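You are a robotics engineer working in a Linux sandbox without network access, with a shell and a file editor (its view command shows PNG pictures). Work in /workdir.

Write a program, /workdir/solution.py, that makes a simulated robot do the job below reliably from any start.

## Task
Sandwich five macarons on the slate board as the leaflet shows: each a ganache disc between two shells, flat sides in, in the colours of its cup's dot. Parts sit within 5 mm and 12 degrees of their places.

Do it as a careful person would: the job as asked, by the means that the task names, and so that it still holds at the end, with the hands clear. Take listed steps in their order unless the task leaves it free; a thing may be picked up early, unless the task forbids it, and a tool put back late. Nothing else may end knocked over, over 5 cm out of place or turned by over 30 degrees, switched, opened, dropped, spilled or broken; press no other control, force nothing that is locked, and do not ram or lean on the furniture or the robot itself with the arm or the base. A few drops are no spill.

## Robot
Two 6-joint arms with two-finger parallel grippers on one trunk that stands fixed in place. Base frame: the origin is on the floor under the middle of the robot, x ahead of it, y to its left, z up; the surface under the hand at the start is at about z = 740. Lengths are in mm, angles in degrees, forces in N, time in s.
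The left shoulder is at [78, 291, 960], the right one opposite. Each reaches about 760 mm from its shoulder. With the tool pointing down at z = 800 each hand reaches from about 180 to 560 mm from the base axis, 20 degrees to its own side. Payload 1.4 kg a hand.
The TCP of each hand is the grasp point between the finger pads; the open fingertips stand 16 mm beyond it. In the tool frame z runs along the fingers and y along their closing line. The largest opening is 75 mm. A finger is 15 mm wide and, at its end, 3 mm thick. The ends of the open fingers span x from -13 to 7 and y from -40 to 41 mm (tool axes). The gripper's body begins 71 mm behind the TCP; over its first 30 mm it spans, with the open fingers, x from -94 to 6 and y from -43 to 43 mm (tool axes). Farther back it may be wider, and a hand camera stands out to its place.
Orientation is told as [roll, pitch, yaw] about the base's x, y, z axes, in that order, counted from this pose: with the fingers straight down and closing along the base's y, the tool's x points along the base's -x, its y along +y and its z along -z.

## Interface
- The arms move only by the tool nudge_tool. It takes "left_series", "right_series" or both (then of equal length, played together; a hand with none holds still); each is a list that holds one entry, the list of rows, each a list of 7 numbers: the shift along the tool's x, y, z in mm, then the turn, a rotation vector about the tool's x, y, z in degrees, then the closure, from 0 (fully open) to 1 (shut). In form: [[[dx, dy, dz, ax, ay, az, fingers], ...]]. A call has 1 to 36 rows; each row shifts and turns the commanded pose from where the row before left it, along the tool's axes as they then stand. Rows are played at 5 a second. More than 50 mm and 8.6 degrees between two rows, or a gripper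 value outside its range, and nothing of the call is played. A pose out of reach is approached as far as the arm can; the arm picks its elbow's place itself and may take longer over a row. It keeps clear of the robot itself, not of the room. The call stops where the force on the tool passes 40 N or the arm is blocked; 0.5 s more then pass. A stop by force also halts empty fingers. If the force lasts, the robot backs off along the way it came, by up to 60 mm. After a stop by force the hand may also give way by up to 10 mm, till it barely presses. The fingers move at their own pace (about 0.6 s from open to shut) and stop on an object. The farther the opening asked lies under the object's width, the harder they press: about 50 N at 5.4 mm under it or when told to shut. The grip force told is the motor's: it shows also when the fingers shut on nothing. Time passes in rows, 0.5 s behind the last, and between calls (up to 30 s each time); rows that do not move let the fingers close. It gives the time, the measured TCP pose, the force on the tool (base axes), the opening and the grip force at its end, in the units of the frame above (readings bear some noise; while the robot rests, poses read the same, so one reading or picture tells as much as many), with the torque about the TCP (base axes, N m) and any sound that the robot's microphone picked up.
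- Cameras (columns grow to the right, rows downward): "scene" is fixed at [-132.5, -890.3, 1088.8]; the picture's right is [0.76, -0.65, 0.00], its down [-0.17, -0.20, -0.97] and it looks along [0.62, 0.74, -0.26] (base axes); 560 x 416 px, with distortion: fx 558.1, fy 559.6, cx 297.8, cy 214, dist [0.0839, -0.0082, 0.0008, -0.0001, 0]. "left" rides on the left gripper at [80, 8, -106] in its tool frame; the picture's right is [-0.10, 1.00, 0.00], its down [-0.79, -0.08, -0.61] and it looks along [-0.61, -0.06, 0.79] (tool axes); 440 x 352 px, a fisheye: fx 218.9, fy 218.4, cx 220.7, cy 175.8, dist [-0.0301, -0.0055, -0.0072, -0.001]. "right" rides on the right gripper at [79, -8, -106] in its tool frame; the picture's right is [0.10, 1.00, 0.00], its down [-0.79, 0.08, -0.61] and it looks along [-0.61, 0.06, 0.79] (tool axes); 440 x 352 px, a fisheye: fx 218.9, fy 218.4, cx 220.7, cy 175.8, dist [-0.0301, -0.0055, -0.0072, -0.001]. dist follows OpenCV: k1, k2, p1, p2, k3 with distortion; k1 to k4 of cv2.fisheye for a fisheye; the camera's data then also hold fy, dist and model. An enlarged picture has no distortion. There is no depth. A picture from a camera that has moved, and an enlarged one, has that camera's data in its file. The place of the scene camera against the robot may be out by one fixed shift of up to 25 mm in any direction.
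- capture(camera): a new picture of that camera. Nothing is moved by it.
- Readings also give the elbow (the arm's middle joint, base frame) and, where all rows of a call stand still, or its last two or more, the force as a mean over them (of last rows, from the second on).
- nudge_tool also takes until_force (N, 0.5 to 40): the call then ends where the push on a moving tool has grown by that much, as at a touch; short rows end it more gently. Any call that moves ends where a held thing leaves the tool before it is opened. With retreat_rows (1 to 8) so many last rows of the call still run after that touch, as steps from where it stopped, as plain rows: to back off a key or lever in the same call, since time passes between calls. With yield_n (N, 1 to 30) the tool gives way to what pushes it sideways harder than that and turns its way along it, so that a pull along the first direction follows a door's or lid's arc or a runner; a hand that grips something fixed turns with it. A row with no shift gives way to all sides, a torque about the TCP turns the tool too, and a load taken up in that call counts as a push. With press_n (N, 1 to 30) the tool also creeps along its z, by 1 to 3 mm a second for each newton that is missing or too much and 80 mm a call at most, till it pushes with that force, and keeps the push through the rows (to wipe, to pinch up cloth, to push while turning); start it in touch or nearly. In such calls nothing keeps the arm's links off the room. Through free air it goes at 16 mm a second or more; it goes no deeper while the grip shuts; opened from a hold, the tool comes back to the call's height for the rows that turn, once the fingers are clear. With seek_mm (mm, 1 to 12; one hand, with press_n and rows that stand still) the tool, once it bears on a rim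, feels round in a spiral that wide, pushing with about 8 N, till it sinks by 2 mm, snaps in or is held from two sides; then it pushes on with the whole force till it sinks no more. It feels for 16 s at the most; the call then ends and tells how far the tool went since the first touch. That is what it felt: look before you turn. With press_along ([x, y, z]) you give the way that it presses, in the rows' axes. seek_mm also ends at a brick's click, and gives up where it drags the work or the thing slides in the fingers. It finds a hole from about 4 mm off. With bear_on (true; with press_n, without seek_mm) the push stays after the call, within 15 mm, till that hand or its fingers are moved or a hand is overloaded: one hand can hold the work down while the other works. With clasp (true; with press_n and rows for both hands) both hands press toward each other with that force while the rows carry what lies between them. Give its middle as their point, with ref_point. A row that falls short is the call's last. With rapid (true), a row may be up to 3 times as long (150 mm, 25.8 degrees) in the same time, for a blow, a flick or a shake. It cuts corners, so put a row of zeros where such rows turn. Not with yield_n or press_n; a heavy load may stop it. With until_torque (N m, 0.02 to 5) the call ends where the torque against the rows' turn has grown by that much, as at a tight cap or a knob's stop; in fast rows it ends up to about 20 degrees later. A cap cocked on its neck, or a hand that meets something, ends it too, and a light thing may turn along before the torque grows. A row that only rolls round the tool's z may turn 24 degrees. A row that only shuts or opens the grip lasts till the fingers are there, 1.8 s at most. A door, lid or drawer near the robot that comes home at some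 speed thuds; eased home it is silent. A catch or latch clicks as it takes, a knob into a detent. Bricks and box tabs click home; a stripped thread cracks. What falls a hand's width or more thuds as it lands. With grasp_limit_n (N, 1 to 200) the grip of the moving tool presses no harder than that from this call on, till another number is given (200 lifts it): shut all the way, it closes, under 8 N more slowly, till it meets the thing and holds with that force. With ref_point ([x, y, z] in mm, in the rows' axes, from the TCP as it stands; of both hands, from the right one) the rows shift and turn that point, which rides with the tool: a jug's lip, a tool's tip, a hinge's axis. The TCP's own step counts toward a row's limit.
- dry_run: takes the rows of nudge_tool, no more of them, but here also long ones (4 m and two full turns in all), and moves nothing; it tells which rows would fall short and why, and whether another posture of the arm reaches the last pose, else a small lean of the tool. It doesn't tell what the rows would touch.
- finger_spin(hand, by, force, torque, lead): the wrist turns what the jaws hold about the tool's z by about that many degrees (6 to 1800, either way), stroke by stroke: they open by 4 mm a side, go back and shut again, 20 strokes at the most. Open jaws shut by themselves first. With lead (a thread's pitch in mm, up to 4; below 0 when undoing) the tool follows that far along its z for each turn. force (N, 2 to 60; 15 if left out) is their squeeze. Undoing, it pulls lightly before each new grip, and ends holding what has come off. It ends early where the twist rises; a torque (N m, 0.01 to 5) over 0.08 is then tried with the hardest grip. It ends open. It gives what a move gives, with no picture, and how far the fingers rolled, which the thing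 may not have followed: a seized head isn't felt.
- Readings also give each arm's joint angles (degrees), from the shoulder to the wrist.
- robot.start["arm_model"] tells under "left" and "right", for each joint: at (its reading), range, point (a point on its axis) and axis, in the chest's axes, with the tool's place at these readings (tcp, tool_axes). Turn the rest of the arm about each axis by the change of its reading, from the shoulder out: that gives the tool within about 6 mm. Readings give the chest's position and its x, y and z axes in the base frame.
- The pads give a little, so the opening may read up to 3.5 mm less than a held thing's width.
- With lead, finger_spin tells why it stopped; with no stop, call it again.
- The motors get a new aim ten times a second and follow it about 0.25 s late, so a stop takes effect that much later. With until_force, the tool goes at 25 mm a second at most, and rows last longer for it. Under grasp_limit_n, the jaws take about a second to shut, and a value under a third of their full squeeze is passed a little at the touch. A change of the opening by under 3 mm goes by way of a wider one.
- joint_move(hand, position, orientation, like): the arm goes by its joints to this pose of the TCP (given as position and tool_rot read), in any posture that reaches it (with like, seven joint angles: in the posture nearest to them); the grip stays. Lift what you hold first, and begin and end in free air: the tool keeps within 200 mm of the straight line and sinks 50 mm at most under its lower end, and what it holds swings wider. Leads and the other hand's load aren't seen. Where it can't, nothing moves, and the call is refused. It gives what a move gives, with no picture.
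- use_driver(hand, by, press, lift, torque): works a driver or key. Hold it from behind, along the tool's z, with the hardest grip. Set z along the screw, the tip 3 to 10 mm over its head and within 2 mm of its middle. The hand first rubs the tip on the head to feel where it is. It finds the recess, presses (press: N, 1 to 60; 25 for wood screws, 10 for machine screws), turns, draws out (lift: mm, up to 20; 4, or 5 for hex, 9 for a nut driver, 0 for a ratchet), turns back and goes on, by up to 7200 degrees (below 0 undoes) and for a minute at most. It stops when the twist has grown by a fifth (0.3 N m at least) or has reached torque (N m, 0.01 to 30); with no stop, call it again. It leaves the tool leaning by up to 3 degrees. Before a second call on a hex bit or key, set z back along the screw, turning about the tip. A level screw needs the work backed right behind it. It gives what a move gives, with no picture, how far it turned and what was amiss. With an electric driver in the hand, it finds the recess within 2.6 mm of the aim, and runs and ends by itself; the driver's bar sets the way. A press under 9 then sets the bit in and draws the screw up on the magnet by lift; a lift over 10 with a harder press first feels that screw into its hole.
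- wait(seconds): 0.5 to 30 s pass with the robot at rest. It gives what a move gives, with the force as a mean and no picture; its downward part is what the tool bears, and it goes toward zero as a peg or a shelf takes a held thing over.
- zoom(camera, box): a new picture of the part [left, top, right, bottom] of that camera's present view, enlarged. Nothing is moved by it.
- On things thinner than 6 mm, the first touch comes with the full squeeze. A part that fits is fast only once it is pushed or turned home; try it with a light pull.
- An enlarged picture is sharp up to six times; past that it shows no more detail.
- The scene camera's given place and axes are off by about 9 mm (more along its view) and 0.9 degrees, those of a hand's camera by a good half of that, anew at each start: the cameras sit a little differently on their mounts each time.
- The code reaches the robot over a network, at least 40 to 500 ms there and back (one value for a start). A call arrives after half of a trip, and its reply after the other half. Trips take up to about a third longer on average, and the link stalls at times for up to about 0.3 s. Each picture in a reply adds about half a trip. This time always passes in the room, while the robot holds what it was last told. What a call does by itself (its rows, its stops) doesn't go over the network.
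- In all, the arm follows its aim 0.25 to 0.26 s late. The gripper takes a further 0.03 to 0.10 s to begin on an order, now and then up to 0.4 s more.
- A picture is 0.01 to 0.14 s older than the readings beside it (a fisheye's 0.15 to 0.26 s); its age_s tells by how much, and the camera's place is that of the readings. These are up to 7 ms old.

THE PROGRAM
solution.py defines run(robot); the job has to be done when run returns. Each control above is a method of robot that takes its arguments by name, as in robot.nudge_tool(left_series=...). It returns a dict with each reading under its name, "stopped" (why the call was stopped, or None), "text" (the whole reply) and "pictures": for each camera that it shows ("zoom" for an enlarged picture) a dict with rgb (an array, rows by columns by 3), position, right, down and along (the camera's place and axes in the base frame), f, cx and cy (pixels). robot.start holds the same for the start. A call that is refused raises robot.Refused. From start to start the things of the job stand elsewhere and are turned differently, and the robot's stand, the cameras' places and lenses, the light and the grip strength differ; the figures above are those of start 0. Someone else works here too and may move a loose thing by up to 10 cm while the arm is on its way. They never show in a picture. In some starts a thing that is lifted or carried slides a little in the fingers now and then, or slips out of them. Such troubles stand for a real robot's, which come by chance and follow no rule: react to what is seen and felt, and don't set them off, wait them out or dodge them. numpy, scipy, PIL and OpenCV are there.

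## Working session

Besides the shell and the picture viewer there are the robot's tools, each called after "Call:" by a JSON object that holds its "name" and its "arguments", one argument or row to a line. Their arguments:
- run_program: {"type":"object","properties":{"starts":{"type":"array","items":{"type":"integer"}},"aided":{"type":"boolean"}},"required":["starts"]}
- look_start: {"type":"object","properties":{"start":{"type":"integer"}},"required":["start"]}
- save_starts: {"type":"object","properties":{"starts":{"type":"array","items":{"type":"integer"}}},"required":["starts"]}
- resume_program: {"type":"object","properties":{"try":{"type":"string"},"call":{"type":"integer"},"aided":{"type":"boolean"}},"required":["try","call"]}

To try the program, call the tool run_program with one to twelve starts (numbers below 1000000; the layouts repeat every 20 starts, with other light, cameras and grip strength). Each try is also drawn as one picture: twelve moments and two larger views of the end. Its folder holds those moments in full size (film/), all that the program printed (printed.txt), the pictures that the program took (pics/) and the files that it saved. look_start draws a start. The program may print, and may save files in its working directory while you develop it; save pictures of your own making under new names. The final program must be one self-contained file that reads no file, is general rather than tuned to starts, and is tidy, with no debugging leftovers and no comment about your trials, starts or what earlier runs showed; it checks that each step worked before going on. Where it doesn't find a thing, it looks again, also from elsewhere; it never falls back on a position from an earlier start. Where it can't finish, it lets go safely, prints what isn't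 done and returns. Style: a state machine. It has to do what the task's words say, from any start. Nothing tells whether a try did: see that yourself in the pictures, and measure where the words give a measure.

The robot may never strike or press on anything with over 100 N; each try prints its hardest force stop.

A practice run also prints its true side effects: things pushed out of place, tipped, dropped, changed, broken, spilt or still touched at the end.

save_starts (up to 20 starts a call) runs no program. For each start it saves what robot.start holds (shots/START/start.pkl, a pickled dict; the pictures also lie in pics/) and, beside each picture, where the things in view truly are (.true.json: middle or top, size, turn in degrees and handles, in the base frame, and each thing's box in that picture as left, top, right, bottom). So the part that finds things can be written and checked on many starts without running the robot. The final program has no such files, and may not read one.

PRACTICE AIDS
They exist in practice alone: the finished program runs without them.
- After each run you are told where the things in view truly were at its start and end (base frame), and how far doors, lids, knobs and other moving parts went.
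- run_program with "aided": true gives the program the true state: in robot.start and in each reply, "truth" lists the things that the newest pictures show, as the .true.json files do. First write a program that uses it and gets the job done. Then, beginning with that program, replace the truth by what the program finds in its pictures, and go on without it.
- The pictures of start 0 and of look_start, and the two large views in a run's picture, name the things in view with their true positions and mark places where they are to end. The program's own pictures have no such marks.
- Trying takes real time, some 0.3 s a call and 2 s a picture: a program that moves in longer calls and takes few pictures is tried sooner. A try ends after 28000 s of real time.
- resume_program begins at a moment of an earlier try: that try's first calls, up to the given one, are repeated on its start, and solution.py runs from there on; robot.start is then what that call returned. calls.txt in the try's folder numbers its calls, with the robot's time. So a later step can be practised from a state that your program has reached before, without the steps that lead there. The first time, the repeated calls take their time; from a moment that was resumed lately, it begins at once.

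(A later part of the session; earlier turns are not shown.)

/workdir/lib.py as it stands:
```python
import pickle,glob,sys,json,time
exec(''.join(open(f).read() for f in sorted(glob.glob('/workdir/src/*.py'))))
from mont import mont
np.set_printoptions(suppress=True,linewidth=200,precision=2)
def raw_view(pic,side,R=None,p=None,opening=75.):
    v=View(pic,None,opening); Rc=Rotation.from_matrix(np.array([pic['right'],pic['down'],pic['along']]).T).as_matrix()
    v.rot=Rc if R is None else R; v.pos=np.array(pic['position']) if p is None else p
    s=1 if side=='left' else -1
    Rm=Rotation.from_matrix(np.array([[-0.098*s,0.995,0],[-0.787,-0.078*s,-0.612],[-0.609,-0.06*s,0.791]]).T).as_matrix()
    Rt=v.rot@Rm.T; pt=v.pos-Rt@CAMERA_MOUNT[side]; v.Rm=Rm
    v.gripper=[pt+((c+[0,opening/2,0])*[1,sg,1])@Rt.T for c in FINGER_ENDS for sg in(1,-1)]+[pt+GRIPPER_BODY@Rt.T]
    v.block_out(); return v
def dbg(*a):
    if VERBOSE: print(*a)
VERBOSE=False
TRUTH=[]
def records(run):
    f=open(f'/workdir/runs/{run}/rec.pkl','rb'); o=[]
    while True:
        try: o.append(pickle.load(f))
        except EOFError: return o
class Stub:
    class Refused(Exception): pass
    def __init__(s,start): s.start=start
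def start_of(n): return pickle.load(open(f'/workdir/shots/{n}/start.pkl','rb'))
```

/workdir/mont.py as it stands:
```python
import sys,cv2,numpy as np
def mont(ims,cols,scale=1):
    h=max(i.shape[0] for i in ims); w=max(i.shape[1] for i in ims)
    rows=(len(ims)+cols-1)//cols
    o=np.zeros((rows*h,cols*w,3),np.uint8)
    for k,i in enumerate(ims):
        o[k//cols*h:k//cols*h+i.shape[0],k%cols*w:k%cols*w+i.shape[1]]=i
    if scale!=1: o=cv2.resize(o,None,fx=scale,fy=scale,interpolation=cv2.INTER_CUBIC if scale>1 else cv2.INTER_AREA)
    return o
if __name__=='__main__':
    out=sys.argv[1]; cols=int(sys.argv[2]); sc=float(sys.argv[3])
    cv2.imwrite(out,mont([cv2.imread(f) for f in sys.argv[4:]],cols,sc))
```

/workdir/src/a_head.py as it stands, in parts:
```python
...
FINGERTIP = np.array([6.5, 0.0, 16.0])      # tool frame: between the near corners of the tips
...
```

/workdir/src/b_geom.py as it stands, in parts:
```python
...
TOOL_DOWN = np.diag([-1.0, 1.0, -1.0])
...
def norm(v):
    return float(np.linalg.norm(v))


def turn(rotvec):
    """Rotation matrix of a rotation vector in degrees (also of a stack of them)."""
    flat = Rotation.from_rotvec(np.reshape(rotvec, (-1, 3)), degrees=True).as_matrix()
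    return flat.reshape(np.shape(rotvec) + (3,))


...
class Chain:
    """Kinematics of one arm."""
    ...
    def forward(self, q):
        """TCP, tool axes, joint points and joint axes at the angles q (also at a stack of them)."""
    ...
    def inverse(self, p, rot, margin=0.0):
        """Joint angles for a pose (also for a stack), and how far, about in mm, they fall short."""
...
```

```bash
cd /workdir && grep -v '^   ' runs/010_start0/log.txt | cut -c1-150; echo; grep -v '^   ' runs/010_start6/log.txt | cut -c1-110 | sed -n '1,62p'
```

```text
goto 3.3 e [-2.9 -0.7  0.3] [-0.02, -0.02, -0.08, 0.62, 0.65, 0.78] F [-1.2, 1.2, 0.1] 
goto 5.0 e [-1.8 -0.5  1.8] [0.04, -0.06, -0.41, 0.93, 0.56, 0.65] F [-0.8, -0.5, 1.5] 
wait 6.3 e [-1.2 -0.6  1.5] [0.03, -0.09, -0.28, 0.61, 0.53, 0.67] F [0.3, -0.2, 0.7] 
wait 7.5 e [-1.2 -0.5  1.4] [0.05, -0.09, -0.26, 0.58, 0.53, 0.69] F [-0.6, -0.3, 1.2] 
wait 8.8 e [-1.3 -0.4  1.3] [0.09, -0.03, -0.31, 0.67, 0.58, 0.62] F [-0.4, 0.5, 0.5] 
wait 10.2 e [-1.3 -0.4  1.2] [0.09, -0.02, -0.3, 0.65, 0.58, 0.62] F [0.0, -0.2, 0.7] 
wait 11.4 e [-1.4 -0.4  1.1] [0.09, -0.03, -0.26, 0.62, 0.58, 0.62] F [0.2, 0.0, 0.6] 
wait3 15.1 e [-1.5 -0.3  1. ] [0.06, 0.0, -0.29, 0.67, 0.49, 0.58] F [-0.1, -0.6, 0.4] 
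zero1 16.1 e [-1.4 -0.4  1. ] [0.05, 0.03, -0.32, 0.68, 0.49, 0.57] F [-0.7, -0.4, -0.4] 
zero1 17.1 e [-1.4 -0.4  1. ] [0.05, 0.03, -0.32, 0.68, 0.49, 0.57] F [-0.4, 0.3, 0.1] 
zero1 18.0 e [-1.4 -0.4  1. ] [0.05, 0.03, -0.32, 0.68, 0.49, 0.57] F [-0.3, -0.5, 0.1] 
zero1 19.0 e [-1.5 -0.4  0.9] [0.04, 0.02, -0.28, 0.66, 0.49, 0.56] F [-0.4, 0.5, 0.6] 
zero1 20.0 e [-1.5 -0.4  0.9] [0.04, 0.02, -0.28, 0.66, 0.49, 0.56] F [-0.3, -0.4, 0.5] 
zero1 21.0 e [-1.5 -0.4  0.9] [0.04, 0.02, -0.28, 0.66, 0.49, 0.56] F [-0.4, 0.5, 0.2] 
goto 22.7 e [ 0.9 -1.4 -1.5] [0.01, 0.21, 0.11, -0.56, 0.49, 0.53] F [0.7, -0.3, -1.2] 
goto 24.5 e [-1.5 -0.9  1.6] [-0.04, -0.02, -0.41, 0.83, 0.47, 0.48] F [0.4, 0.7, 0.8] 
zero2 25.7 e [-0.6 -1.2  1.7] [-0.06, -0.02, -0.42, 0.63, 0.43, 0.49] F [-0.3, 1.1, 1.2] 
zero2 26.8 e [-0.6 -1.2  1.6] [-0.06, -0.01, -0.41, 0.6, 0.43, 0.49] F [-0.3, 0.5, 1.1] 
zero2 28.0 e [-0.7 -1.1  1.5] [-0.05, -0.03, -0.36, 0.57, 0.43, 0.5] F [-0.1, 0.3, 0.6] 
zero2 29.1 e [-0.8 -1.1  1.5] [-0.06, -0.05, -0.34, 0.57, 0.43, 0.5] F [0.1, 0.0, 1.6] 
goto 30.9 e [ 1.6 -1.6 -0.9] [0.01, 0.32, -0.17, -0.39, 0.49, 0.53] F [-0.6, 0.2, -1.9] 
goto 32.6 e [-1.2 -0.8  1.8] [-0.01, 0.01, -0.5, 0.89, 0.48, 0.51] F [0.0, 0.7, 0.6] 
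zero3 34.0 e [-0.2 -1.1  1.9] [-0.03, 0.03, -0.54, 0.7, 0.42, 0.43] F [0.8, -0.1, 0.5] 
zero3 35.4 e [-0.3 -0.7  1.8] [0.03, -0.01, -0.47, 0.66, 0.43, 0.49] F [0.2, 1.1, 0.5] 
zero3 36.7 e [-0.4 -0.7  1.7] [0.03, -0.01, -0.43, 0.63, 0.43, 0.48] F [0.2, -0.7, 1.3] 
zero3 38.1 e [-0.5 -0.6  1.7] [0.04, -0.04, -0.4, 0.62, 0.43, 0.49] F [0.4, 0.4, 1.3] 
goto 39.9 e [ 1.2 -1.9 -2.2] [-0.1, 0.4, 0.04, -0.59, 0.39, 0.41] F [-0.7, -0.5, -1.4] 
goto 41.6 e [-2.5 -1.   1.3] [-0.11, -0.17, -0.13, 0.72, 0.46, 0.41] F [-0.7, 0.4, 0.8] 
zero5 43.6 e [-2.  -1.1  0.8] [-0.09, -0.13, -0.05, 0.45, 0.48, 0.45] F [-0.4, 0.3, 0.3] 
zero5 45.3 e [-2.4 -1.2  0.5] [-0.12, -0.17, 0.08, 0.37, 0.47, 0.42] F [-0.4, 0.2, 0.5] 
zero5 47.1 e [-2.4 -1.2  0.5] [-0.12, -0.17, 0.08, 0.37, 0.47, 0.42] F [0.7, -0.3, 0.0] 
zero5 48.9 e [-2.4 -1.2  0.4] [-0.16, -0.11, 0.02, 0.45, 0.37, 0.27] F [-0.2, 0.4, 1.4] 
goto 50.6 e [-0.6 -1.4 -2.5] [-0.11, 0.03, 0.57, -0.75, 0.38, 0.4] F [-0.4, -0.1, -0.9] 
goto 52.4 e [-1.5 -1.1  1.9] [-0.1, -0.1, -0.38, 0.82, 0.38, 0.33] F [-0.2, 0.6, 1.1] 
zero10 55.2 e [-1.  -1.9  0.9] [-0.2, 0.03, -0.29, 0.46, 0.4, 0.36] F [0.1, 0.9, 1.0] 
zero10 58.0 e [-1.1 -1.8  0.7] [-0.19, 0.03, -0.23, 0.41, 0.4, 0.37] F [-0.4, 0.7, 0.7] 
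zero10 60.7 e [-1.2 -1.8  0.6] [-0.2, 0.13, -0.35, 0.57, 0.38, 0.33] F [-1.0, 1.0, 1.1] 
zero10 63.5 e [-1.3 -1.8  0.4] [-0.21, 0.13, -0.3, 0.52, 0.38, 0.33] F [-0.6, -0.3, 0.8] 
down n5 rest0 67.0 e [-3.5 -0.4  1.5] [-0.1, -0.36, 0.07, 0.78, 0.36, 0.31] F [-0.1, -0.2, 0.8] 
down n5 rest0 70.5 e [-1.9 -0.2  1. ] [0.02, -0.02, -0.26, 0.77, 0.36, 0.33] F [0.0, 0.3, 0.8] 
down n5 rest1 74.3 e [-1.1 -0.7  1.6] [-0.01, -0.13, -0.25, 0.59, 0.4, 0.35] F [-0.5, 0.2, 1.0] 
down n5 rest1 78.0 e [-2.1 -1.   1.5] [-0.11, -0.29, -0.01, 0.51, 0.4, 0.35] F [-0.4, -0.3, 1.5] 
down n5 rest2 81.9 e [-1.2 -0.6  2. ] [-0.03, -0.26, -0.18, 0.58, 0.31, 0.24] F [0.3, -0.2, 1.3] 
down n5 rest2 85.8 e [-0.5 -0.2  0.6] [0.07, -0.01, -0.15, 0.29, 0.34, 0.34] F [0.3, -0.5, 0.2] 
down n5 rest3 90.0 e [-1.5 -0.5  1.3] [-0.03, -0.25, -0.01, 0.38, 0.34, 0.34] F [-0.1, 0.7, 1.3] 
down n5 rest3 94.1 e [-0.8 -0.4  2.2] [0.03, -0.22, -0.28, 0.63, 0.33, 0.29] F [0.4, 0.6, 0.6] 
down n5 rest5 98.6 e [-0.9 -1.3  0.8] [-0.13, -0.04, -0.17, 0.35, 0.32, 0.24] F [0.1, 0.2, 1.0] 
down n5 rest5 103.1 e [-1.7 -0.4  2.6] [-0.02, -0.43, -0.1, 0.66, 0.34, 0.35] F [0.8, -0.1, 1.1] 
down n5 rest10 108.7 e [-1.3 -0.8  2.2] [-0.1, -0.24, -0.26, 0.7, 0.24, 0.26] F [-0.8, -0.4, 0.7] 
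down n5 rest10 114.2 e [-1.9 -0.8  0.9] [-0.13, -0.22, 0.04, 0.38, 0.23, 0.22] F [-0.8, -0.3, 0.2] 
down n10 rest0 118.8 e [-1.2 -0.8  2.4] [-0.1, -0.24, -0.31, 0.75, 0.24, 0.26] F [-0.1, -0.5, 1.1] 
down n10 rest0 123.3 e [-1.7  0.   1.6] [0.04, -0.23, -0.11, 0.62, 0.31, 0.28] F [0.2, -0.3, 0.2] 
down n10 rest3 128.5 e [-1.  -0.6  1.2] [-0.06, -0.09, -0.2, 0.5, 0.23, 0.2] F [-1.0, -0.2, 1.6] 
down n10 rest3 133.7 e [-1.8 -0.2  0.6] [0.01, -0.25, 0.17, 0.22, 0.32, 0.28] F [0.7, -0.3, 0.7] 
down n20 rest0 140.2 e [-1.3 -0.6  0.8] [-0.07, -0.11, -0.07, 0.38, 0.25, 0.29] F [0.7, 0.0, 0.9] 
down n20 rest0 146.8 e [-2.3 -1.1  0.7] [-0.2, -0.25, 0.14, 0.32, 0.22, 0.16] F [0.0, 0.1, 0.2] 
down n20 rest3 153.9 e [-2.9 -0.7 -0.4] [-0.17, -0.28, 0.46, 0.01, 0.25, 0.29] F [0.2, -0.1, 0.6] 
down n20 rest3 161.1 e [-3.4 -1.   0.3] [-0.25, -0.31, 0.31, 0.36, 0.19, 0.08] F [0.3, 0.5, 0.2] 
last10 n2 rest0 165.8 e [-3.7 -0.5 -0. ] [-0.19, -0.36, 0.46, 0.25, 0.2, 0.15] F [0.8, 0.6, 0.7] 
last10 n2 rest0 170.5 e [-4.2 -0.6 -0.1] [-0.23, -0.44, 0.59, 0.21, 0.19, 0.11] F [-0.6, 0.2, -0.6] 
last10 n2 rest2 175.6 e [-3.6 -1.1  1.2] [-0.27, -0.54, 0.4, 0.37, 0.2, 0.09] F [-0.5, 0.3, 1.2] 
last10 n2 rest2 180.7 e [-4.5 -1.5 -0. ] [-0.39, -0.56, 0.73, 0.05, 0.2, 0.08] F [0.1, 0.4, 1.0] 
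last10 n5 rest0 185.9 e [-4.2 -1.8  0.7] [-0.42, -0.56, 0.55, 0.24, 0.19, 0.04] F [0.6, 0.7, 0.8] 
last10 n5 rest0 191.3 e [-4.1 -1.6  0.4] [-0.38, -0.52, 0.57, 0.18, 0.18, -0.02] F [0.0, -0.1, 1.3] 
last10 n5 rest2 197.0 e [-4.4 -1.6  0.3] [-0.4, -0.56, 0.66, 0.15, 0.18, -0.03] F [0.6, 0.4, 1.0] 
last10 n5 rest2 202.6 e [-5.4 -1.7 -0. ] [-0.47, -0.71, 0.93, 0.03, 0.16, -0.1] F [-0.4, 0.5, 1.4] 
last10 n10 rest0 209.0 e [-5.4 -1.7 -0.1] [-0.47, -0.7, 0.94, 0.01, 0.16, -0.1] F [0.8, 1.1, 0.1] 
last10 n10 rest0 215.2 e [-6.1 -1.2 -0. ] [-0.42, -0.87, 1.15, -0.03, 0.17, -0.06] F [-0.2, -0.9, 0.6] 
step1 219.8 e [-6.3 -2.2 -0.2] [-0.6, -0.84, 1.13, -0.02, 0.14, -0.23] F [0.3, -0.5, 0.9] 
step1 220.8 e [-5.8 -2.4  0.2] [-0.6, -0.77, 0.94, 0.09, 0.16, -0.14] F [-0.5, 0.0, 0.6] 
step1 221.8 e [-7.1 -2.4  0.2] [-0.68, -0.9, 1.11, 0.19, 0.14, -0.14] F [0.4, -0.2, 0.1] 
step1 222.7 e [-6.6 -2.6  0.7] [-0.68, -0.95, 1.06, 0.17, 0.14, -0.22] F [-0.3, 1.1, 0.9] 
step1 223.7 e [-6.8 -2.3  0. ] [-0.64, -0.94, 1.22, -0.01, 0.15, -0.18] F [-0.1, 0.1, 1.5] 
step1 224.6 e [-6.5 -2.5  0.1] [-0.66, -0.88, 1.12, 0.03, 0.15, -0.19] F [-0.2, 0.1, 2.0] 
step1 225.6 e [-6.4 -1.9  0.3] [-0.55, -0.92, 1.12, 0.05, 0.17, -0.09] F [0.7, 0.4, 1.0] 
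step1 226.7 e [-5.9 -2.3 -0.5] [-0.59, -0.72, 1.06, -0.09, 0.16, -0.13] F [0.2, 1.0, 1.2] 
step1 227.6 e [-5.8 -2.4  0.4] [-0.6, -0.78, 0.92, 0.12, 0.16, -0.14] F [0.1, 0.6, 0.8] 
step1 228.6 e [-6.6 -1.9  0. ] [-0.56, -0.92, 1.21, -0.02, 0.15, -0.2] F [0.2, 0.8, 0.8] 
step1 229.6 e [-6.3 -2.2  0. ] [-0.6, -0.85, 1.11, -0.01, 0.16, -0.13] F [-0.3, -0.3, 0.3] 
step1 230.6 e [-6.7 -1.8 -0.2] [-0.55, -0.92, 1.26, -0.08, 0.15, -0.19] F [-0.1, 0.4, 0.7] 
real 227.55073237419128 cpu 0.7016479050000001 ended Tue Dec 22 23:04:12 2026

goto 3.0 e [-2.7 -1.4  1.5] [-0.14, -0.18, -0.15, 0.73, 0.49, 0.19] F [-0.1, 0.6, 0.3] 
goto 4.7 e [-2.4  0.2  0.4] [0.14, -0.17, 0.1, 0.45, 0.5, 0.27] F [0.2, -0.5, 1.3] 
wait 5.9 e [-1.4 -0.1  0. ] [0.12, -0.1, 0.12, 0.15, 0.44, 0.18] F [0.3, -0.3, 1.3] 
wait 7.1 e [-1.5 -0.1 -0.1] [0.11, -0.11, 0.16, 0.12, 0.44, 0.18] F [-0.2, -0.2, 0.2] 
wait 8.3 e [-1.6  0.  -0.2] [0.12, -0.12, 0.2, 0.09, 0.44, 0.19] F [-0.4, -1.3, 1.6] 
wait 9.5 e [-1.6  0.  -0.2] [0.12, -0.12, 0.2, 0.09, 0.44, 0.19] F [-0.9, -0.6, 0.5] 
wait 10.7 e [-1.7  0.  -0.3] [0.12, -0.13, 0.24, 0.06, 0.44, 0.18] F [0.0, 0.3, 0.9] 
wait3 14.4 e [-1.8  0.1 -0.5] [0.16, -0.07, 0.21, 0.11, 0.51, 0.21] F [-0.2, -0.5, 0.7] 
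zero1 15.2 e [-1.8  0.1 -0.5] [0.16, -0.07, 0.21, 0.11, 0.51, 0.21] F [-0.7, -0.7, -0.8] 
zero1 16.1 e [-1.9  0.1 -0.5] [0.15, -0.09, 0.23, 0.11, 0.51, 0.21] F [0.5, -0.2, 0.5] 
zero1 17.0 e [-1.9  0.1 -0.5] [0.15, -0.09, 0.23, 0.11, 0.51, 0.21] F [-0.2, 0.1, 0.0] 
zero1 17.9 e [-1.9  0.1 -0.5] [0.15, -0.09, 0.23, 0.11, 0.51, 0.21] F [-0.5, 0.4, 0.8] 
zero1 18.9 e [-1.9  0.1 -0.6] [0.15, -0.08, 0.24, 0.08, 0.51, 0.21] F [-0.9, -0.4, 0.8] 
zero1 19.8 e [-2.   0.1 -0.6] [0.15, -0.1, 0.27, 0.08, 0.51, 0.2] F [-0.5, -0.7, 0.6] 
goto 21.5 e [ 1.8 -0.6 -2.5] [0.19, 0.3, 0.25, -0.86, 0.42, 0.14] F [0.6, 0.7, -0.5] 
goto 23.2 e [-2.   0.2  1. ] [0.16, -0.16, -0.07, 0.6, 0.51, 0.29] F [-0.3, -0.1, 0.8] 
zero2 24.3 e [-1.2 -0.3  0.5] [0.09, -0.1, 0.0, 0.27, 0.46, 0.26] F [0.4, 0.2, 0.6] 
zero2 25.4 e [-1.2 -0.3  0.4] [0.09, -0.09, 0.01, 0.24, 0.46, 0.26] F [-0.8, -0.8, 1.2] 
zero2 26.4 e [-1.3 -0.2  0.3] [0.1, -0.11, 0.06, 0.21, 0.46, 0.27] F [-0.5, -0.1, 0.7] 
zero2 27.5 e [-1.3 -0.2  0.3] [0.1, -0.11, 0.06, 0.21, 0.46, 0.27] F [-0.2, 0.5, 1.6] 
goto 29.2 e [ 2.4 -1.5 -2.2] [0.08, 0.33, 0.14, -0.93, 0.44, 0.15] F [-0.6, 0.4, -1.3] 
goto 30.9 e [-2.7 -0.7  1.8] [-0.03, -0.32, -0.06, 0.77, 0.49, 0.2] F [0.3, -0.1, 0.9] 
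zero3 32.2 e [-1.3 -0.9  0.8] [0.02, -0.05, -0.15, 0.46, 0.5, 0.17] F [-0.8, -0.6, 0.9] 
zero3 33.5 e [-1.3 -0.9  0.8] [-0.02, -0.0, -0.22, 0.55, 0.41, 0.13] F [-0.8, -0.4, 0.8] 
zero3 34.8 e [-1.4 -0.9  0.7] [-0.02, -0.01, -0.19, 0.52, 0.41, 0.12] F [-1.4, 0.3, 0.5] 
zero3 36.0 e [-1.4 -0.9  0.7] [-0.02, -0.01, -0.19, 0.52, 0.41, 0.12] F [0.1, 0.4, 0.5] 
goto 37.7 e [ 2.5 -1.6 -2.5] [0.06, 0.5, -0.0, -0.8, 0.42, 0.11] F [0.4, 0.6, -0.1] 
goto 39.4 e [-1.7  0.   1.3] [0.14, -0.12, -0.2, 0.69, 0.51, 0.27] F [-0.2, -0.6, 1.1] 
zero5 41.1 e [-0.9 -0.3  1. ] [0.11, -0.1, -0.14, 0.41, 0.44, 0.17] F [-0.9, 0.3, 1.3] 
zero5 42.8 e [-1.  -0.2  0.9] [0.12, -0.11, -0.09, 0.38, 0.44, 0.19] F [0.2, -0.2, 0.7] 
zero5 44.5 e [-1.1 -0.2  0.8] [0.11, -0.12, -0.06, 0.35, 0.44, 0.18] F [0.7, -0.4, 0.8] 
zero5 46.2 e [-1.1 -0.2  0.7] [0.11, -0.11, -0.04, 0.33, 0.44, 0.18] F [0.0, 0.5, 0.2] 
goto 47.8 e [ 1.8 -2.6 -1.9] [-0.13, 0.38, -0.0, -0.69, 0.42, 0.11] F [0.3, -0.3, -0.8] 
goto 49.5 e [-2.6  0.1  2.3] [0.11, -0.4, -0.08, 0.86, 0.5, 0.24] F [0.0, 0.0, 1.3] 
zero10 52.2 e [-1.6 -0.4  1.3] [0.06, -0.25, -0.0, 0.43, 0.45, 0.22] F [-0.3, 0.2, 0.7] 
zero10 54.9 e [-1.7 -0.4  1.2] [0.05, -0.26, 0.03, 0.4, 0.45, 0.22] F [-0.9, 1.2, 0.3] 
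zero10 57.6 e [-1.7 -0.4  1. ] [0.04, -0.13, -0.1, 0.54, 0.43, 0.19] F [-0.1, -0.2, 0.0] 
zero10 60.3 e [-1.8 -0.3  0.9] [0.05, -0.14, -0.06, 0.51, 0.43, 0.2] F [-0.1, 0.1, 0.0] 
down n5 rest0 63.6 e [-0.7 -0.9  1.4] [0.01, 0.05, -0.44, 0.71, 0.42, 0.16] F [1.2, 0.4, 1.2] 
down n5 rest0 67.0 e [-2.2  0.4  1.2] [0.14, -0.18, -0.1, 0.73, 0.4, 0.16] F [-0.3, -0.8, -0.3] 
down n5 rest1 70.6 e [-2.2 -0.2  0.8] [0.06, -0.33, 0.22, 0.27, 0.45, 0.22] F [0.4, 0.1, 0.7] 
down n5 rest1 74.2 e [-2.  -0.7 -0.3] [-0.01, -0.14, 0.25, 0.08, 0.42, 0.05] F [0.1, 0.5, 0.6] 
down n5 rest2 78.2 e [-1.7 -1.2  2.1] [-0.08, -0.3, -0.15, 0.65, 0.4, -0.01] F [0.2, -0.5, 0.8] 
down n5 rest2 81.9 e [-1.1 -0.8  2.5] [-0.01, -0.32, -0.23, 0.67, 0.34, -0.03] F [-0.3, -1.1, 0.2] 
down n5 rest3 85.9 e [-1.  -0.1  2. ] [0.14, -0.23, -0.22, 0.65, 0.41, 0.0] F [-0.4, 0.0, 1.3] 
down n5 rest3 89.8 e [-1.  -1.1  1.4] [-0.03, -0.1, -0.24, 0.55, 0.39, -0.06] F [0.4, 0.4, 1.4] 
down n5 rest5 94.2 e [-0.9 -0.2  1.2] [0.13, -0.12, -0.16, 0.48, 0.4, -0.01] F [-0.1, 0.4, 0.8] 
down n5 rest5 98.6 e [-2.  -0.9  1.3] [-0.05, -0.29, 0.05, 0.44, 0.41, 0.02] F [-0.2, -0.4, 0.1] 
down n5 rest10 104.0 e [-0.7 -0.9  1.8] [0.02, -0.1, -0.34, 0.64, 0.4, -0.01] F [-0.6, 0.6, 0.9] 
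down n5 rest10 109.4 e [-2.2 -0.8  1.6] [-0.07, -0.43, 0.16, 0.39, 0.35, 0.01] F [-0.1, 0.6, 0.7] 
down n10 rest0 113.7 e [-1.3 -0.8  2.1] [0.01, -0.25, -0.22, 0.67, 0.4, -0.03] F [0.6, 0.1, 0.1] 
down n10 rest0 118.1 e [-1.1 -0.4  1.9] [0.08, -0.22, -0.21, 0.62, 0.42, 0.05] F [-0.8, 0.3, 0.7] 
down n10 rest3 123.0 e [-1.8 -1.1 -0.6] [-0.07, -0.05, 0.2, 0.04, 0.41, -0.0] F [0.1, 0.1, 0.8] 
down n10 rest3 128.0 e [-1.5 -0.3 -0.3] [0.05, -0.13, 0.25, 0.0, 0.35, 0.03] F [0.6, -1.3, 0.6] 
down n20 rest0 134.4 e [-2.1 -1.1  0.3] [-0.08, -0.2, 0.17, 0.23, 0.4, -0.02] F [-0.7, -0.8, 1.6] 
down n20 rest0 140.8 e [-2.3 -1.7 -0.1] [-0.19, -0.16, 0.22, 0.14, 0.4, -0.02] F [-1.2, 0.7, 1.2] 
down n20 rest3 147.8 e [-2.9 -1.6  0.5] [-0.25, -0.29, 0.24, 0.32, 0.31, -0.09] F [0.8, 0.7, 0.8] 
down n20 rest3 154.7 e [-3.  -1.3 -0.6] [-0.19, -0.32, 0.58, -0.13, 0.34, -0.01] F [-0.7, -0.1, -0.1] 
last10 n2 rest0 159.2 e [-3.7 -1.4  0.3] [-0.26, -0.43, 0.48, 0.22, 0.31, -0.1] F [-0.3, 0.6, 0.7] 
last10 n2 rest0 163.6 e [-4.6 -2.3 -0.5] [-0.42, -0.39, 0.63, 0.13, 0.35, -0.17] F [0.1, -0.3, 0.6] 
last10 n2 rest2 168.4 e [-5.1 -2.  -0.4] [-0.42, -0.68, 1.01, -0.17, 0.29, -0.24] F [-1.0, 0.6, 0.8] 
last10 n2 rest2 173.3 e [-4.5 -2.4  0.1] [-0.45, -0.6, 0.77, -0.0, 0.29, -0.27] F [0.5, -1.1, 0.0] 
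```

```bash
cd /workdir && cat > t15.py <<'E'
from lib import *
from scipy.optimize import least_squares
np.set_printoptions(precision=2)
def pose(r,s): return np.array(r[f'{s}_position'],float), Rotation.from_euler('xyz', r[f'{s}_tool_rot'], degrees=True).as_matrix() @ TOOL_DOWN
def load(run):
    R=records(run); out={'left':[],'right':[]}
    last={s:pose(R[0][2],s) for s in out}
    ch={s:Chain(R[0][2]['arm_model'][s],np.array(R[0][2]['chest position'])) for s in last}
    for i,(n,kw,r) in enumerate(R):
        if n!='nudge_tool': continue
        s='left' if 'left_series' in kw else 'right'
        p,Rm=last[s]; P=[p]; RR=[Rm]
        for row in kw[s+'_series'][0]:
            p=p+Rm@row[:3]; Rm=Rm@turn(row[3:6]); P.append(p); RR.append(Rm)
        p1,R1=pose(r,s)
        Q=ch[s].inverse(np.array(P+[p1]),np.array(RR+[R1]))[0]
        tcp,rot,pts,ax=ch[s].forward(Q[-1]); J=np.cross(ax,tcp+rot@FINGERTIP-pts).T*np.pi/180
        out[s].append(dict(path=Q[:-1],q1=Q[-1],J=J,z=p1[2],i=i,kw=list(kw),d=norm(P[-1]-P[0]),F=r[s+'_wrist_force']))
        last[s]=p1,R1
    return list(out.values())
if __name__=='__main__':
    D=[d for run in sys.argv[1:] for d in load(run) if d]
    pickle.dump(D,open('moves.pkl','wb'))
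E
python3 t15.py 009_start0 009_start6 009_start8 009_start13 && cat > t16.py <<'E'
from lib import *
from scipy.optimize import least_squares
D=pickle.load(open('moves.pkl','rb'))
def sim(par,mode,seqs):
    b=np.abs(par[:6]); res=[]
    for seq in seqs:
        e=np.zeros(6)
        for m in seq:
            e0=e.copy()
            for dq in np.diff(m['path'],axis=0):
                if mode=='play': e=np.clip(e-dq,-b,b)
                else:
                    t=-b*np.sign(dq); e=t+(e-t)*np.exp(-np.abs(dq)/np.abs(par[6:12]))
            miss=m['q1']-m['path'][-1]
            r=miss-(e-e0)
            if mode=='play': e=np.clip(e+par[6]*r,-b*par[7],b*par[7])
            res.append(np.r_[r,m['J']@r,m['J']@miss,m['d'],m['z']])
    return np.array(res)
for mode,p0 in(('play',[.15,.3,.4,.6,.5,.5,0.3,1.2]),('dahl',[.15,.3,.4,.6,.5,.5,.3,.6,.8,1.2,1,1])):
    f=least_squares(lambda p:np.r_[sim(p,mode,D)[:,:6].ravel()*3,sim(p,mode,D)[:,6:9].ravel()],p0,loss='soft_l1',diff_step=1e-2,max_nfev=12)
    r=sim(f.x,mode,D); print(mode,f.x)
    for nm,sel in(('all',r[:,12]>=0),('small',r[:,12]<7),('mid',(r[:,12]>=7)&(r[:,12]<70)),('long',r[:,12]>70)):
        print(nm,sel.sum(),'raw',np.sqrt((r[sel,9:12]**2).mean(0)),'model',np.sqrt((r[sel,6:9]**2).mean(0)),'p95',np.percentile(np.linalg.norm(r[sel,9:12],axis=1),95),np.percentile(np.linalg.norm(r[sel,6:9],axis=1),95))
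    if mode=='play':
        for seq in D:
            if len(seq)>30: print(least_squares(lambda p:np.r_[sim(np.r_[p,f.x[6:]],mode,[seq])[:,:6].ravel()*3,sim(np.r_[p,f.x[6:]],mode,[seq])[:,6:9].ravel()],f.x[:6],loss='soft_l1',diff_step=1e-2,max_nfev=8).x)
E
python3 t16.py
```

```text
play [0.03 0.27 0.12 0.5  0.45 0.44 0.34 0.95]
all 690 raw [5.39 9.95 7.21] model [5.   9.91 7.01] p95 6.712072108642964 4.928908097865298
small 359 raw [1.19 1.17 1.68] model [1.1  1.03 1.26] p95 4.606710290414086 3.5215003860597367
mid 199 raw [2.13 1.48 3.42] model [1.35 1.17 1.66] p95 7.044477581339841 4.109454561095905
long 132 raw [11.88 22.6  15.69] model [11.15 22.54 15.75] p95 119.43275247168995 118.80829309974057
[0.02 0.32 0.15 0.53 0.54 0.46]
[0.03 0.3  0.14 0.48 0.47 0.48]
[0.03 0.27 0.16 0.55 0.36 0.38]
[0.03 0.26 0.13 0.46 0.43 0.34]
[0.03 0.32 0.1  0.54 0.34 0.51]
[0.03 0.2  0.1  0.42 0.61 0.45]
[0.02 0.23 0.14 0.6  0.33 0.34]
dahl [-0.01  0.26 -0.15  0.49  0.46  0.46 -0.01  0.43  2.11  0.72  0.72  0.71]
all 690 raw [5.39 9.95 7.21] model [5.16 9.88 6.93] p95 6.712072108642964 4.965949420677524
small 359 raw [1.19 1.17 1.68] model [1.06 1.02 1.28] p95 4.606710290414086 3.376852402611827
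mid 199 raw [2.13 1.48 3.42] model [1.39 1.13 1.69] p95 7.044477581339841 4.162773083183873
long 132 raw [11.88 22.6  15.69] model [11.53 22.48 15.56] p95 119.43275247168995 118.61811850906611
```

```bash
cd /workdir && for s in 0 6 8 13; do echo "#### $s"; grep -E '^==|find|plan|held|check|reach|Trace|Error|^real' runs/009_start$s/log.txt | grep -v -E 'GRASP|SET_DOWN|CHOOSE|CHECK|CARRY|AIM' | sed -e 's/np.float64//g' -e 's/array//g' | cut -c1-130 | awk '{ if ($1=="find") printf "%s|", substr($0,8); else print }' | tail -n 62; done; python3 - <<'E'
import pickle,numpy as np
np.set_printoptions(suppress=True,precision=1,linewidth=200)
D=pickle.load(open('/workdir/moves.pkl','rb'))
for k,seq in enumerate(D):
    for m in seq:
        miss=m['q1']-m['path'][-1]
        if np.linalg.norm(m['J']@miss)>15: print(k,m['i'],len(m['path']),m['path'][-1],m['q1'])
E
```

```text
#### 0
== SURVEY None
green lower shell [510.6  86.5   0. ] 0.51 0.65|yellow lower shell [311.6 105.7   0. ] 0.53 0.68|purple lower shell [444.9  92.9   0. ] 0.61 0.68|brown lower shell [576.8  80.5   0. ] 0.48 0.73|blue lower shell [378.6  99.    0. ] 0.48 0.66|chocolate ganache [ 467.8 -585.5    0. ] 0.74 1.00|mango ganache [ 401.3 -507.3    0. ] 1.56 0.00|vanilla ganache [ 402.2 -568.9    0. ] 0.91 1.00|caramel ganache [ 549.1 -537.2    0. ] 0.93 1.00|raspberry ganache [ 483.5 -519.4    0. ] 0.95 1.00|green upper shell [514.  152.9   0. ] 0.60 0.01|yellow upper shell [317.2 170.7   0. ] 0.76 -0.32|purple upper shell [448.6 159.    0. ] 1.70 0.52|brown upper shell [579.6 147.2   0. ] 0.80 -0.05|blue upper shell [382.9 164.9   0. ] 1.76 0.55|  plan green lower shell left 20.0 None 0.7916666666666667
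== APPROACH green lower shell
== SEARCH green lower shell
  plan green lower shell left 20.0 None 0.7916666666666667
== APPROACH green lower shell
  held: not seen ((0.4107142857142857), (0.5609756097560976))
  held [-4.2 -0.   0.5] miss [ 6.6  1.5 -9.8] world [-5.3  8.2  6.9] 0.61 0.85
  check True (([-0. ,  1.1,  5.7]), ([ 2.8, -2.3,  1. ]), (0.875), (0.875))
  plan yellow lower shell right 15.0 None 0.0
== APPROACH yellow lower shell
  held [-3.1  0.   0.3] miss [ 3.5 -0.7 -5.1] world [-4.2 -2.2  4.1] 0.61 0.83
  held [-3.1  0.   0.3] miss [ 3.2 -0.2 -5. ] world [-4.  -1.6  4. ] 0.64 0.88
  check True (([-0.2, -0.4,  1.8]), ([0.9, 0. , 0.3]), (0.8571428571428571), (0.8571428571428571))
  plan blue lower shell right 15.0 None 0.0
== APPROACH blue lower shell
  held [-3.7 -0.   0.4] miss [ 4.2 -0.6 -5.8] world [-5.5  0.7  4.6] 0.62 0.85
  held [-3.7 -0.   0.4] miss [ 1.9  0.4 -2.9] world [-2.4  1.   2.3] 0.46 0.62
  check True (([ 0.3, -0.3,  0.3]), ([ 0.5, -0.4,  0. ]), (0.875), (0.875))
  plan purple lower shell right 20.0 None 0.34722222222222227
== APPROACH purple lower shell
  held: not seen ((0.32142857142857145), (0.42857142857142855))
  held [-2.5 -0.   0.1] miss [ 6.  -0.3 -7.7] world [-8.2 -1.7  5.1] 0.66 0.88
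  check True (([1. , 1.1, 1. ]), ([1.7, 1.3, 0.2]), (0.8392857142857143), (0.8392857142857143))
  plan brown lower shell left 30.0 [378.6 101.6 749. ] 8.009513248984526
== APPROACH brown lower shell
  held: not seen ((0.44642857142857145), (0.5555555555555556))
  held: not seen ((0.4642857142857143), (0.5306122448979592))
  check False (([-0.2,  1. ,  0.6]), ([0.2, 0.7, 0.1]), (0.8571428571428571), (0.8571428571428571))
  plan brown lower shell right 15.0 None 0.0
== APPROACH brown lower shell
  held: not seen ((0.39285714285714285), (0.5116279069767442))
  held: not seen ((0.42857142857142855), (0.5581395348837209))
  check True (([-0.3,  0.3,  2.8]), ([1.6, 0.3, 0.5]), (0.9285714285714286), (0.9285714285714286))
  plan chocolate ganache right 15.0 None 0.0
== APPROACH chocolate ganache
  held [-3.   0.  -1.2] miss [ 0.9  0.1 -0.7] world [-1.  -0.4  0.5] 0.73 0.95
  held [-3.   0.  -1.2] miss [0.3 0.1 0.1] world [-0.3 -0.  -0.2] 0.77 1.00
  held [-3.   0.  -1.2] miss [0.3 0.1 0.1] world [-0.3 -0.  -0.2] 0.77 1.00
  held [-3.   0.  -1.2] miss [ 0.4  0.1 -0. ] world [-0.4 -0.1 -0.1] 0.73 0.95
  held [-3.   0.  -1.2] miss [ 0.5  0.1 -0.2] world [-0.6 -0.1  0. ] 0.75 0.98
== WIND_UP chocolate ganache
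real 633.1673188209534 cpu 39.876337969000005 ended Tue Dec 22 22:32:26 2026
#### 6
== SURVEY None
green lower shell [524.8 101.6   0. ] 0.51 0.89|yellow lower shell [326.1  85.3   0. ] 0.60 0.79|purple lower shell [459.6  95.9   0. ] 0.48 0.89|brown lower shell [591.1 106.5   0. ] 0.80 0.73|blue lower shell [392.9  90.6   0. ] 0.82 0.78|chocolate ganache [ 411.4 -585.3    0. ] 1.46 1.00|mango ganache [ 344.8 -518.7    0. ] 1.68 0.00|vanilla ganache [ 346.1 -587.     0. ] 1.25 1.00|caramel ganache [ 473.5 -508.5    0. ] 1.05 1.00|raspberry ganache [ 417.4 -510.3    0. ] 1.29 1.00|green upper shell [516.5 168.9   0. ] 0.82 0.06|yellow upper shell [318.8 152.3   0. ] 1.58 0.52|purple upper shell [450.7 163.6   0. ] 1.09 0.14|brown upper shell [582.1 173.8   0. ] 1.37 0.29|blue upper shell [385.  157.9   0. ] 0.70 -0.17|  plan blue lower shell left 15.0 None 0.2980846033249972
== APPROACH blue lower shell
  held [-2.8  0.   0.2] miss [ 3.9  0.7 -5.2] world [-0.7  5.1  4. ] 0.57 0.80
  held: not seen ((0.4107142857142857), (0.5609756097560976))
  check True (([ 0. , -0.5,  1.9]), ([ 0.2, -1.6,  0.3]), (0.9285714285714286), (0.9285714285714286))
  plan purple lower shell left 15.0 None 0.5000282602026404
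== APPROACH purple lower shell
== SEARCH purple lower shell
  plan purple lower shell left 15.0 None 0.5008696260325867
== APPROACH purple lower shell
== SEARCH purple lower shell
  plan purple lower shell left 15.0 None 0.5007695831160817
== APPROACH purple lower shell
== SEARCH purple lower shell
  plan purple lower shell left 15.0 None 0.4997807376997582
== APPROACH purple lower shell
== SEARCH purple lower shell
  plan purple lower shell left 15.0 None 0.497334502258748
== APPROACH purple lower shell
== SEARCH purple lower shell
  plan purple lower shell left 15.0 None 0.49837594892768894
== APPROACH purple lower shell
== SEARCH purple lower shell
  plan purple lower shell left 15.0 None 0.5010496779833902
== APPROACH purple lower shell
== SEARCH purple lower shell
== WIND_UP purple lower shell
real 368.97602105140686 cpu 35.968505127 ended Tue Dec 22 22:27:57 2026
#### 8
  held [-4.4 -0.  -0.4] miss [ 2.1  0.6 -3.4] world [-1.2  2.7  2.7] 0.62 0.90
  held [-4.4 -0.  -0.4] miss [ 3.   0.7 -5.1] world [-1.9  3.9  4.1] 0.61 0.87
  check True (([ 0.5, -1.1,  1.6]), ([ 1. , -1.9,  0.3]), (0.875), (0.875))
  plan yellow lower shell right 15.0 None 0.0
== APPROACH yellow lower shell
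  held [-4.6 -0.   2.5] miss [ 3.6 -0.3 -7.4] world [-3.9 -3.8  6.2] 0.61 0.87
  held [-4.6 -0.   2.5] miss [ 3.9 -0.4 -8.1] world [-4.2 -4.1  6.7] 0.50 0.74
  check True (([ 0.3, -0.2,  3. ]), ([1.7, 1.2, 0.5]), (0.7678571428571429), (0.7678571428571429))
  plan blue lower shell left 15.0 [274.3 168.7 749. ] 2.9444444444444446
== APPROACH blue lower shell
== SEARCH blue lower shell
  plan blue lower shell left 15.0 [274.3 168.7 749. ] 2.9444444444444446
== APPROACH blue lower shell
== SEARCH blue lower shell
  plan blue lower shell left 15.0 [274.3 168.7 749. ] 2.9444444444444446
== APPROACH blue lower shell
  held [-3.1  0.   0.3] miss [ 1.  -0.2 -1.1] world [-0.8  0.9  0.8] 0.59 0.77
  held [-3.1  0.   0.3] miss [ 2.  -0.2 -2.9] world [-1.4  2.3  2.3] 0.66 0.90
  check False None
  plan blue lower shell right 15.0 None 0.0
== APPROACH blue lower shell
== SEARCH blue lower shell
  plan blue lower shell right 15.0 None 0.0
== APPROACH blue lower shell
== SEARCH blue lower shell
blue lower shell [275.9 161.7   0. ] 1.55 0.00|  plan blue lower shell right 15.0 None 0.0
== APPROACH blue lower shell
  plan blue lower shell right 15.0 None 0.0
== APPROACH blue lower shell
  held [-3.7  0.  -0.9] miss [ 0.2 -0.7 -1.5] world [-0.5 -0.7  1.4] 0.61 0.85
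  held [-3.7  0.  -0.9] miss [ 2.2 -1.3 -4.4] world [-3.1 -1.6  3.6] 0.57 0.80
  check True (([-4. , -1.6,  8.9]), ([ 1.8, -0.4,  1.4]), (0.6964285714285714), (0.6964285714285714))
  plan brown lower shell left 25.0 None 3.89608134409962
== APPROACH brown lower shell
== SEARCH brown lower shell
brown lower shell [543.5 132.    0. ] 3.51 -1.00|  plan brown lower shell left 25.0 None 5.89973727657331
== APPROACH brown lower shell
  held [-3.1 -0.  -0.3] miss [ 7.7  1.4 -9.9] world [-4.6 10.4  5.6] 0.55 0.78
  held [-3.1 -0.  -0.3] miss [ 5.   0.2 -6.6] world [-3.4  6.5  3.8] 0.64 0.90
  check True (([-1.8, -0.8,  5. ]), ([-0. , -4.4,  1.2]), (0.9642857142857143), (0.9642857142857143))
  plan chocolate ganache right 15.0 None 0.0
== APPROACH chocolate ganache
  held [-3.7 -0.  -0.5] miss [0.4 0.  1.6] world [ 0.   0.1 -1.6] 0.70 0.91
  held [-3.7 -0.  -0.5] miss [0.  0.  2.1] world [ 0.3  0.4 -2.1] 0.77 0.98
  held [-3.7 -0.  -0.5] miss [ 0.2 -0.   1.9] world [ 0.2  0.2 -1.9] 0.77 1.00
  held [-3.7 -0.  -0.5] miss [-0.2 -0.   2.6] world [ 0.6  0.7 -2.5] 0.77 1.00
  check False (([-0.4,  1.7,  0.1]), ([-0.3,  1.8,  0. ]), (0.9642857142857143), (0.9642857142857143))
  plan caramel ganache right 15.0 None 0.0
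== APPROACH caramel ganache
  held [-4.3 -0.  -1.2] miss [ 0.4 -0.1 -0.9] world [-0.5 -0.3  0.8] 0.73 1.00
  held: not seen ((0.39285714285714285), (0.5365853658536586))
  check True (([-1.7, -0.9,  2.8]), ([ 0. , -0.2,  0.5]), (0.9285714285714286), (0.9285714285714286))
  plan raspberry ganache right 15.0 None 0.0
== APPROACH raspberry ganache
  held [-4.5 -0.  -1.3] miss [-0.3  0.1  0.7] world [ 0.4  0.1 -0.6] 0.75 1.00
  held [-4.5 -0.  -1.3] miss [-0.1 -0.   0.3] world [ 0.2 -0.  -0.3] 0.73 1.00
  check True (([-1.1, -0.2,  6.1]), ([3.2, 0.4, 1.2]), (0.8928571428571429), (0.8928571428571429))
  plan vanilla ganache right 15.0 None 0.4444444444444444
== APPROACH vanilla ganache
== SEARCH vanilla ganache
== WIND_UP vanilla ganache
real 826.1238560676575 cpu 54.491600440999996 ended Tue Dec 22 22:35:41 2026
#### 13
== SEARCH purple lower shell
  plan purple lower shell left 15.0 None 0.0
== APPROACH purple lower shell
== SEARCH purple lower shell
  plan purple lower shell left 15.0 None 0.0
== APPROACH purple lower shell
== SEARCH purple lower shell
  plan purple lower shell left 15.0 None 0.0
== APPROACH purple lower shell
== SEARCH purple lower shell
  plan purple lower shell left 15.0 None 0.0
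== APPROACH purple lower shell
  held: not seen ((0.4107142857142857), (0.5476190476190477))
  held: not seen ((0.42857142857142855), (0.5714285714285714))
  check True (([ 1.6, -2.8,  2.1]), ([ 2.3, -3.8,  0.3]), (0.625), (0.625))
  plan brown lower shell left 20.0 None 1.1135998940669678
== APPROACH brown lower shell
  held [-2.7  0.   0.4] miss [ 1.7  0.4 -2.2] world [-0.9  2.2  1.5] 0.64 0.86
  held [-2.7  0.   0.4] miss [ 1.9  0.5 -3.1] world [-1.1  2.7  2.2] 0.66 0.90
  check True (([ 0.4, -1.8,  4. ]), ([ 1.8, -4.2,  0.7]), (0.8928571428571429), (0.8928571428571429))
  plan blue lower shell right 20.0 None 0.38343384317002493
== APPROACH blue lower shell
  held [-4.2 -0.  -2.1] miss [ 4.1 -0.4 -5.6] world [-5.6 -1.2  3.9] 0.62 0.92
  held [-4.2 -0.  -2.1] miss [ 5.1 -0.6 -7. ] world [-7.  -1.6  4.8] 0.62 0.92
  held [-4.2 -0.  -2.1] miss [ 4.9 -0.5 -6.6] world [-6.7 -1.6  4.5] 0.64 0.95
  check True (([-0. ,  0.5,  1.6]), ([1.1, 0.7, 0.3]), (0.8214285714285714), (0.8214285714285714))
  plan yellow lower shell left -5.0 None 7.5851590931249895
== APPROACH yellow lower shell
 move l 16 {} t 309.2 F [0.0, -0.3, 0.7] w 53.3 0.2  ['left hand out of reach, approached as far as the arm can']
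  plan yellow lower shell left -5.0 None 7.5851590931249895
== APPROACH yellow lower shell
 move l 7 {} t 311.1 F [0.4, -0.1, 0.2] w 53.3 0.0  ['left hand out of reach, approached as far as the arm can']
  plan yellow lower shell left -5.0 None 7.5851590931249895
== APPROACH yellow lower shell
 move l 7 {} t 312.6 F [-0.7, -0.5, 0.1] w 53.3 0.0  ['left hand out of reach, approached as far as the arm can']
  plan yellow lower shell left -5.0 None 7.5851590931249895
== APPROACH yellow lower shell
 move l 7 {} t 314.2 F [1.3, 0.8, 1.0] w 53.3 0.1  ['left hand out of reach, approached as far as the arm can']
  plan yellow lower shell left -5.0 None 7.5851590931249895
== APPROACH yellow lower shell
 move l 7 {} t 315.8 F [0.4, 0.9, -0.2] w 53.3 0.1  ['left hand out of reach, approached as far as the arm can']
  plan yellow lower shell left -5.0 None 7.5851590931249895
== APPROACH yellow lower shell
 move l 7 {} t 317.3 F [0.8, 0.8, 0.2] w 53.3 0.0  ['left hand out of reach, approached as far as the arm can']
  plan yellow lower shell left -5.0 None 7.5851590931249895
== APPROACH yellow lower shell
 move l 7 {} t 319.1 F [0.7, 0.8, 0.2] w 53.3 0.0  ['left hand out of reach, approached as far as the arm can']
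  plan yellow lower shell left -5.0 None 7.5851590931249895
== APPROACH yellow lower shell
 move l 7 {} t 320.7 F [1.2, 0.9, -0.5] w 53.3 0.1  ['left hand out of reach, approached as far as the arm can']
  plan yellow lower shell left -5.0 None 7.5851590931249895
  plan chocolate ganache right 15.0 None 0.0
== APPROACH chocolate ganache
  held [-4.1 -0.  -2. ] miss [ 1.1  0.1 -0.4] world [-0.9 -0.8  0.1] 0.75 1.00
  held [-4.1 -0.  -2. ] miss [0.3 0.2 1. ] world [-0.2  0.1 -1.1] 0.71 0.95
  held [-4.1 -0.  -2. ] miss [ 0.9 -0.   0. ] world [-0.6 -0.6 -0.2] 0.75 1.00
  check True (([-2. , -0.8,  2.1]), ([-1.1,  0.3,  0.4]), (0.9285714285714286), (0.9285714285714286))
  plan vanilla ganache right 15.0 None 0.0
== APPROACH vanilla ganache
== SEARCH vanilla ganache
== WIND_UP vanilla ganache
real 641.6670773029327 cpu 48.455815841 ended Tue Dec 22 22:32:29 2026
6 198 17 [ 22.6   4.8 140.1  39.4  87.6   3.1] [-12.4  -9.2 135.5  56.7  89.4  -3.3]
6 199 8 [ 22.6   4.8 140.1  39.4  87.6   3.1] [-12.2  -9.2 135.6  56.6  89.4  -3.1]
6 200 8 [ 22.6   4.8 140.1  39.4  87.6   3.1] [-12.2  -9.2 135.6  56.6  89.4  -3.1]
6 201 8 [ 22.6   4.8 140.1  39.4  87.6   3.1] [-11.8  -9.3 135.8  56.5  89.4  -3. ]
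6 202 8 [ 22.6   4.8 140.1  39.4  87.6   3.1] [-11.6  -9.2 135.8  56.4  89.3  -2.8]
6 203 8 [ 22.6   4.8 140.1  39.4  87.6   3.1] [-11.6  -9.2 135.8  56.4  89.3  -2.8]
6 204 8 [ 22.6   4.8 140.1  39.4  87.6   3.1] [-11.6  -9.3 135.8  56.4  89.3  -2.8]
6 205 8 [ 22.6   4.8 140.1  39.4  87.6   3.1] [-11.6  -9.3 135.8  56.4  89.3  -2.8]
```

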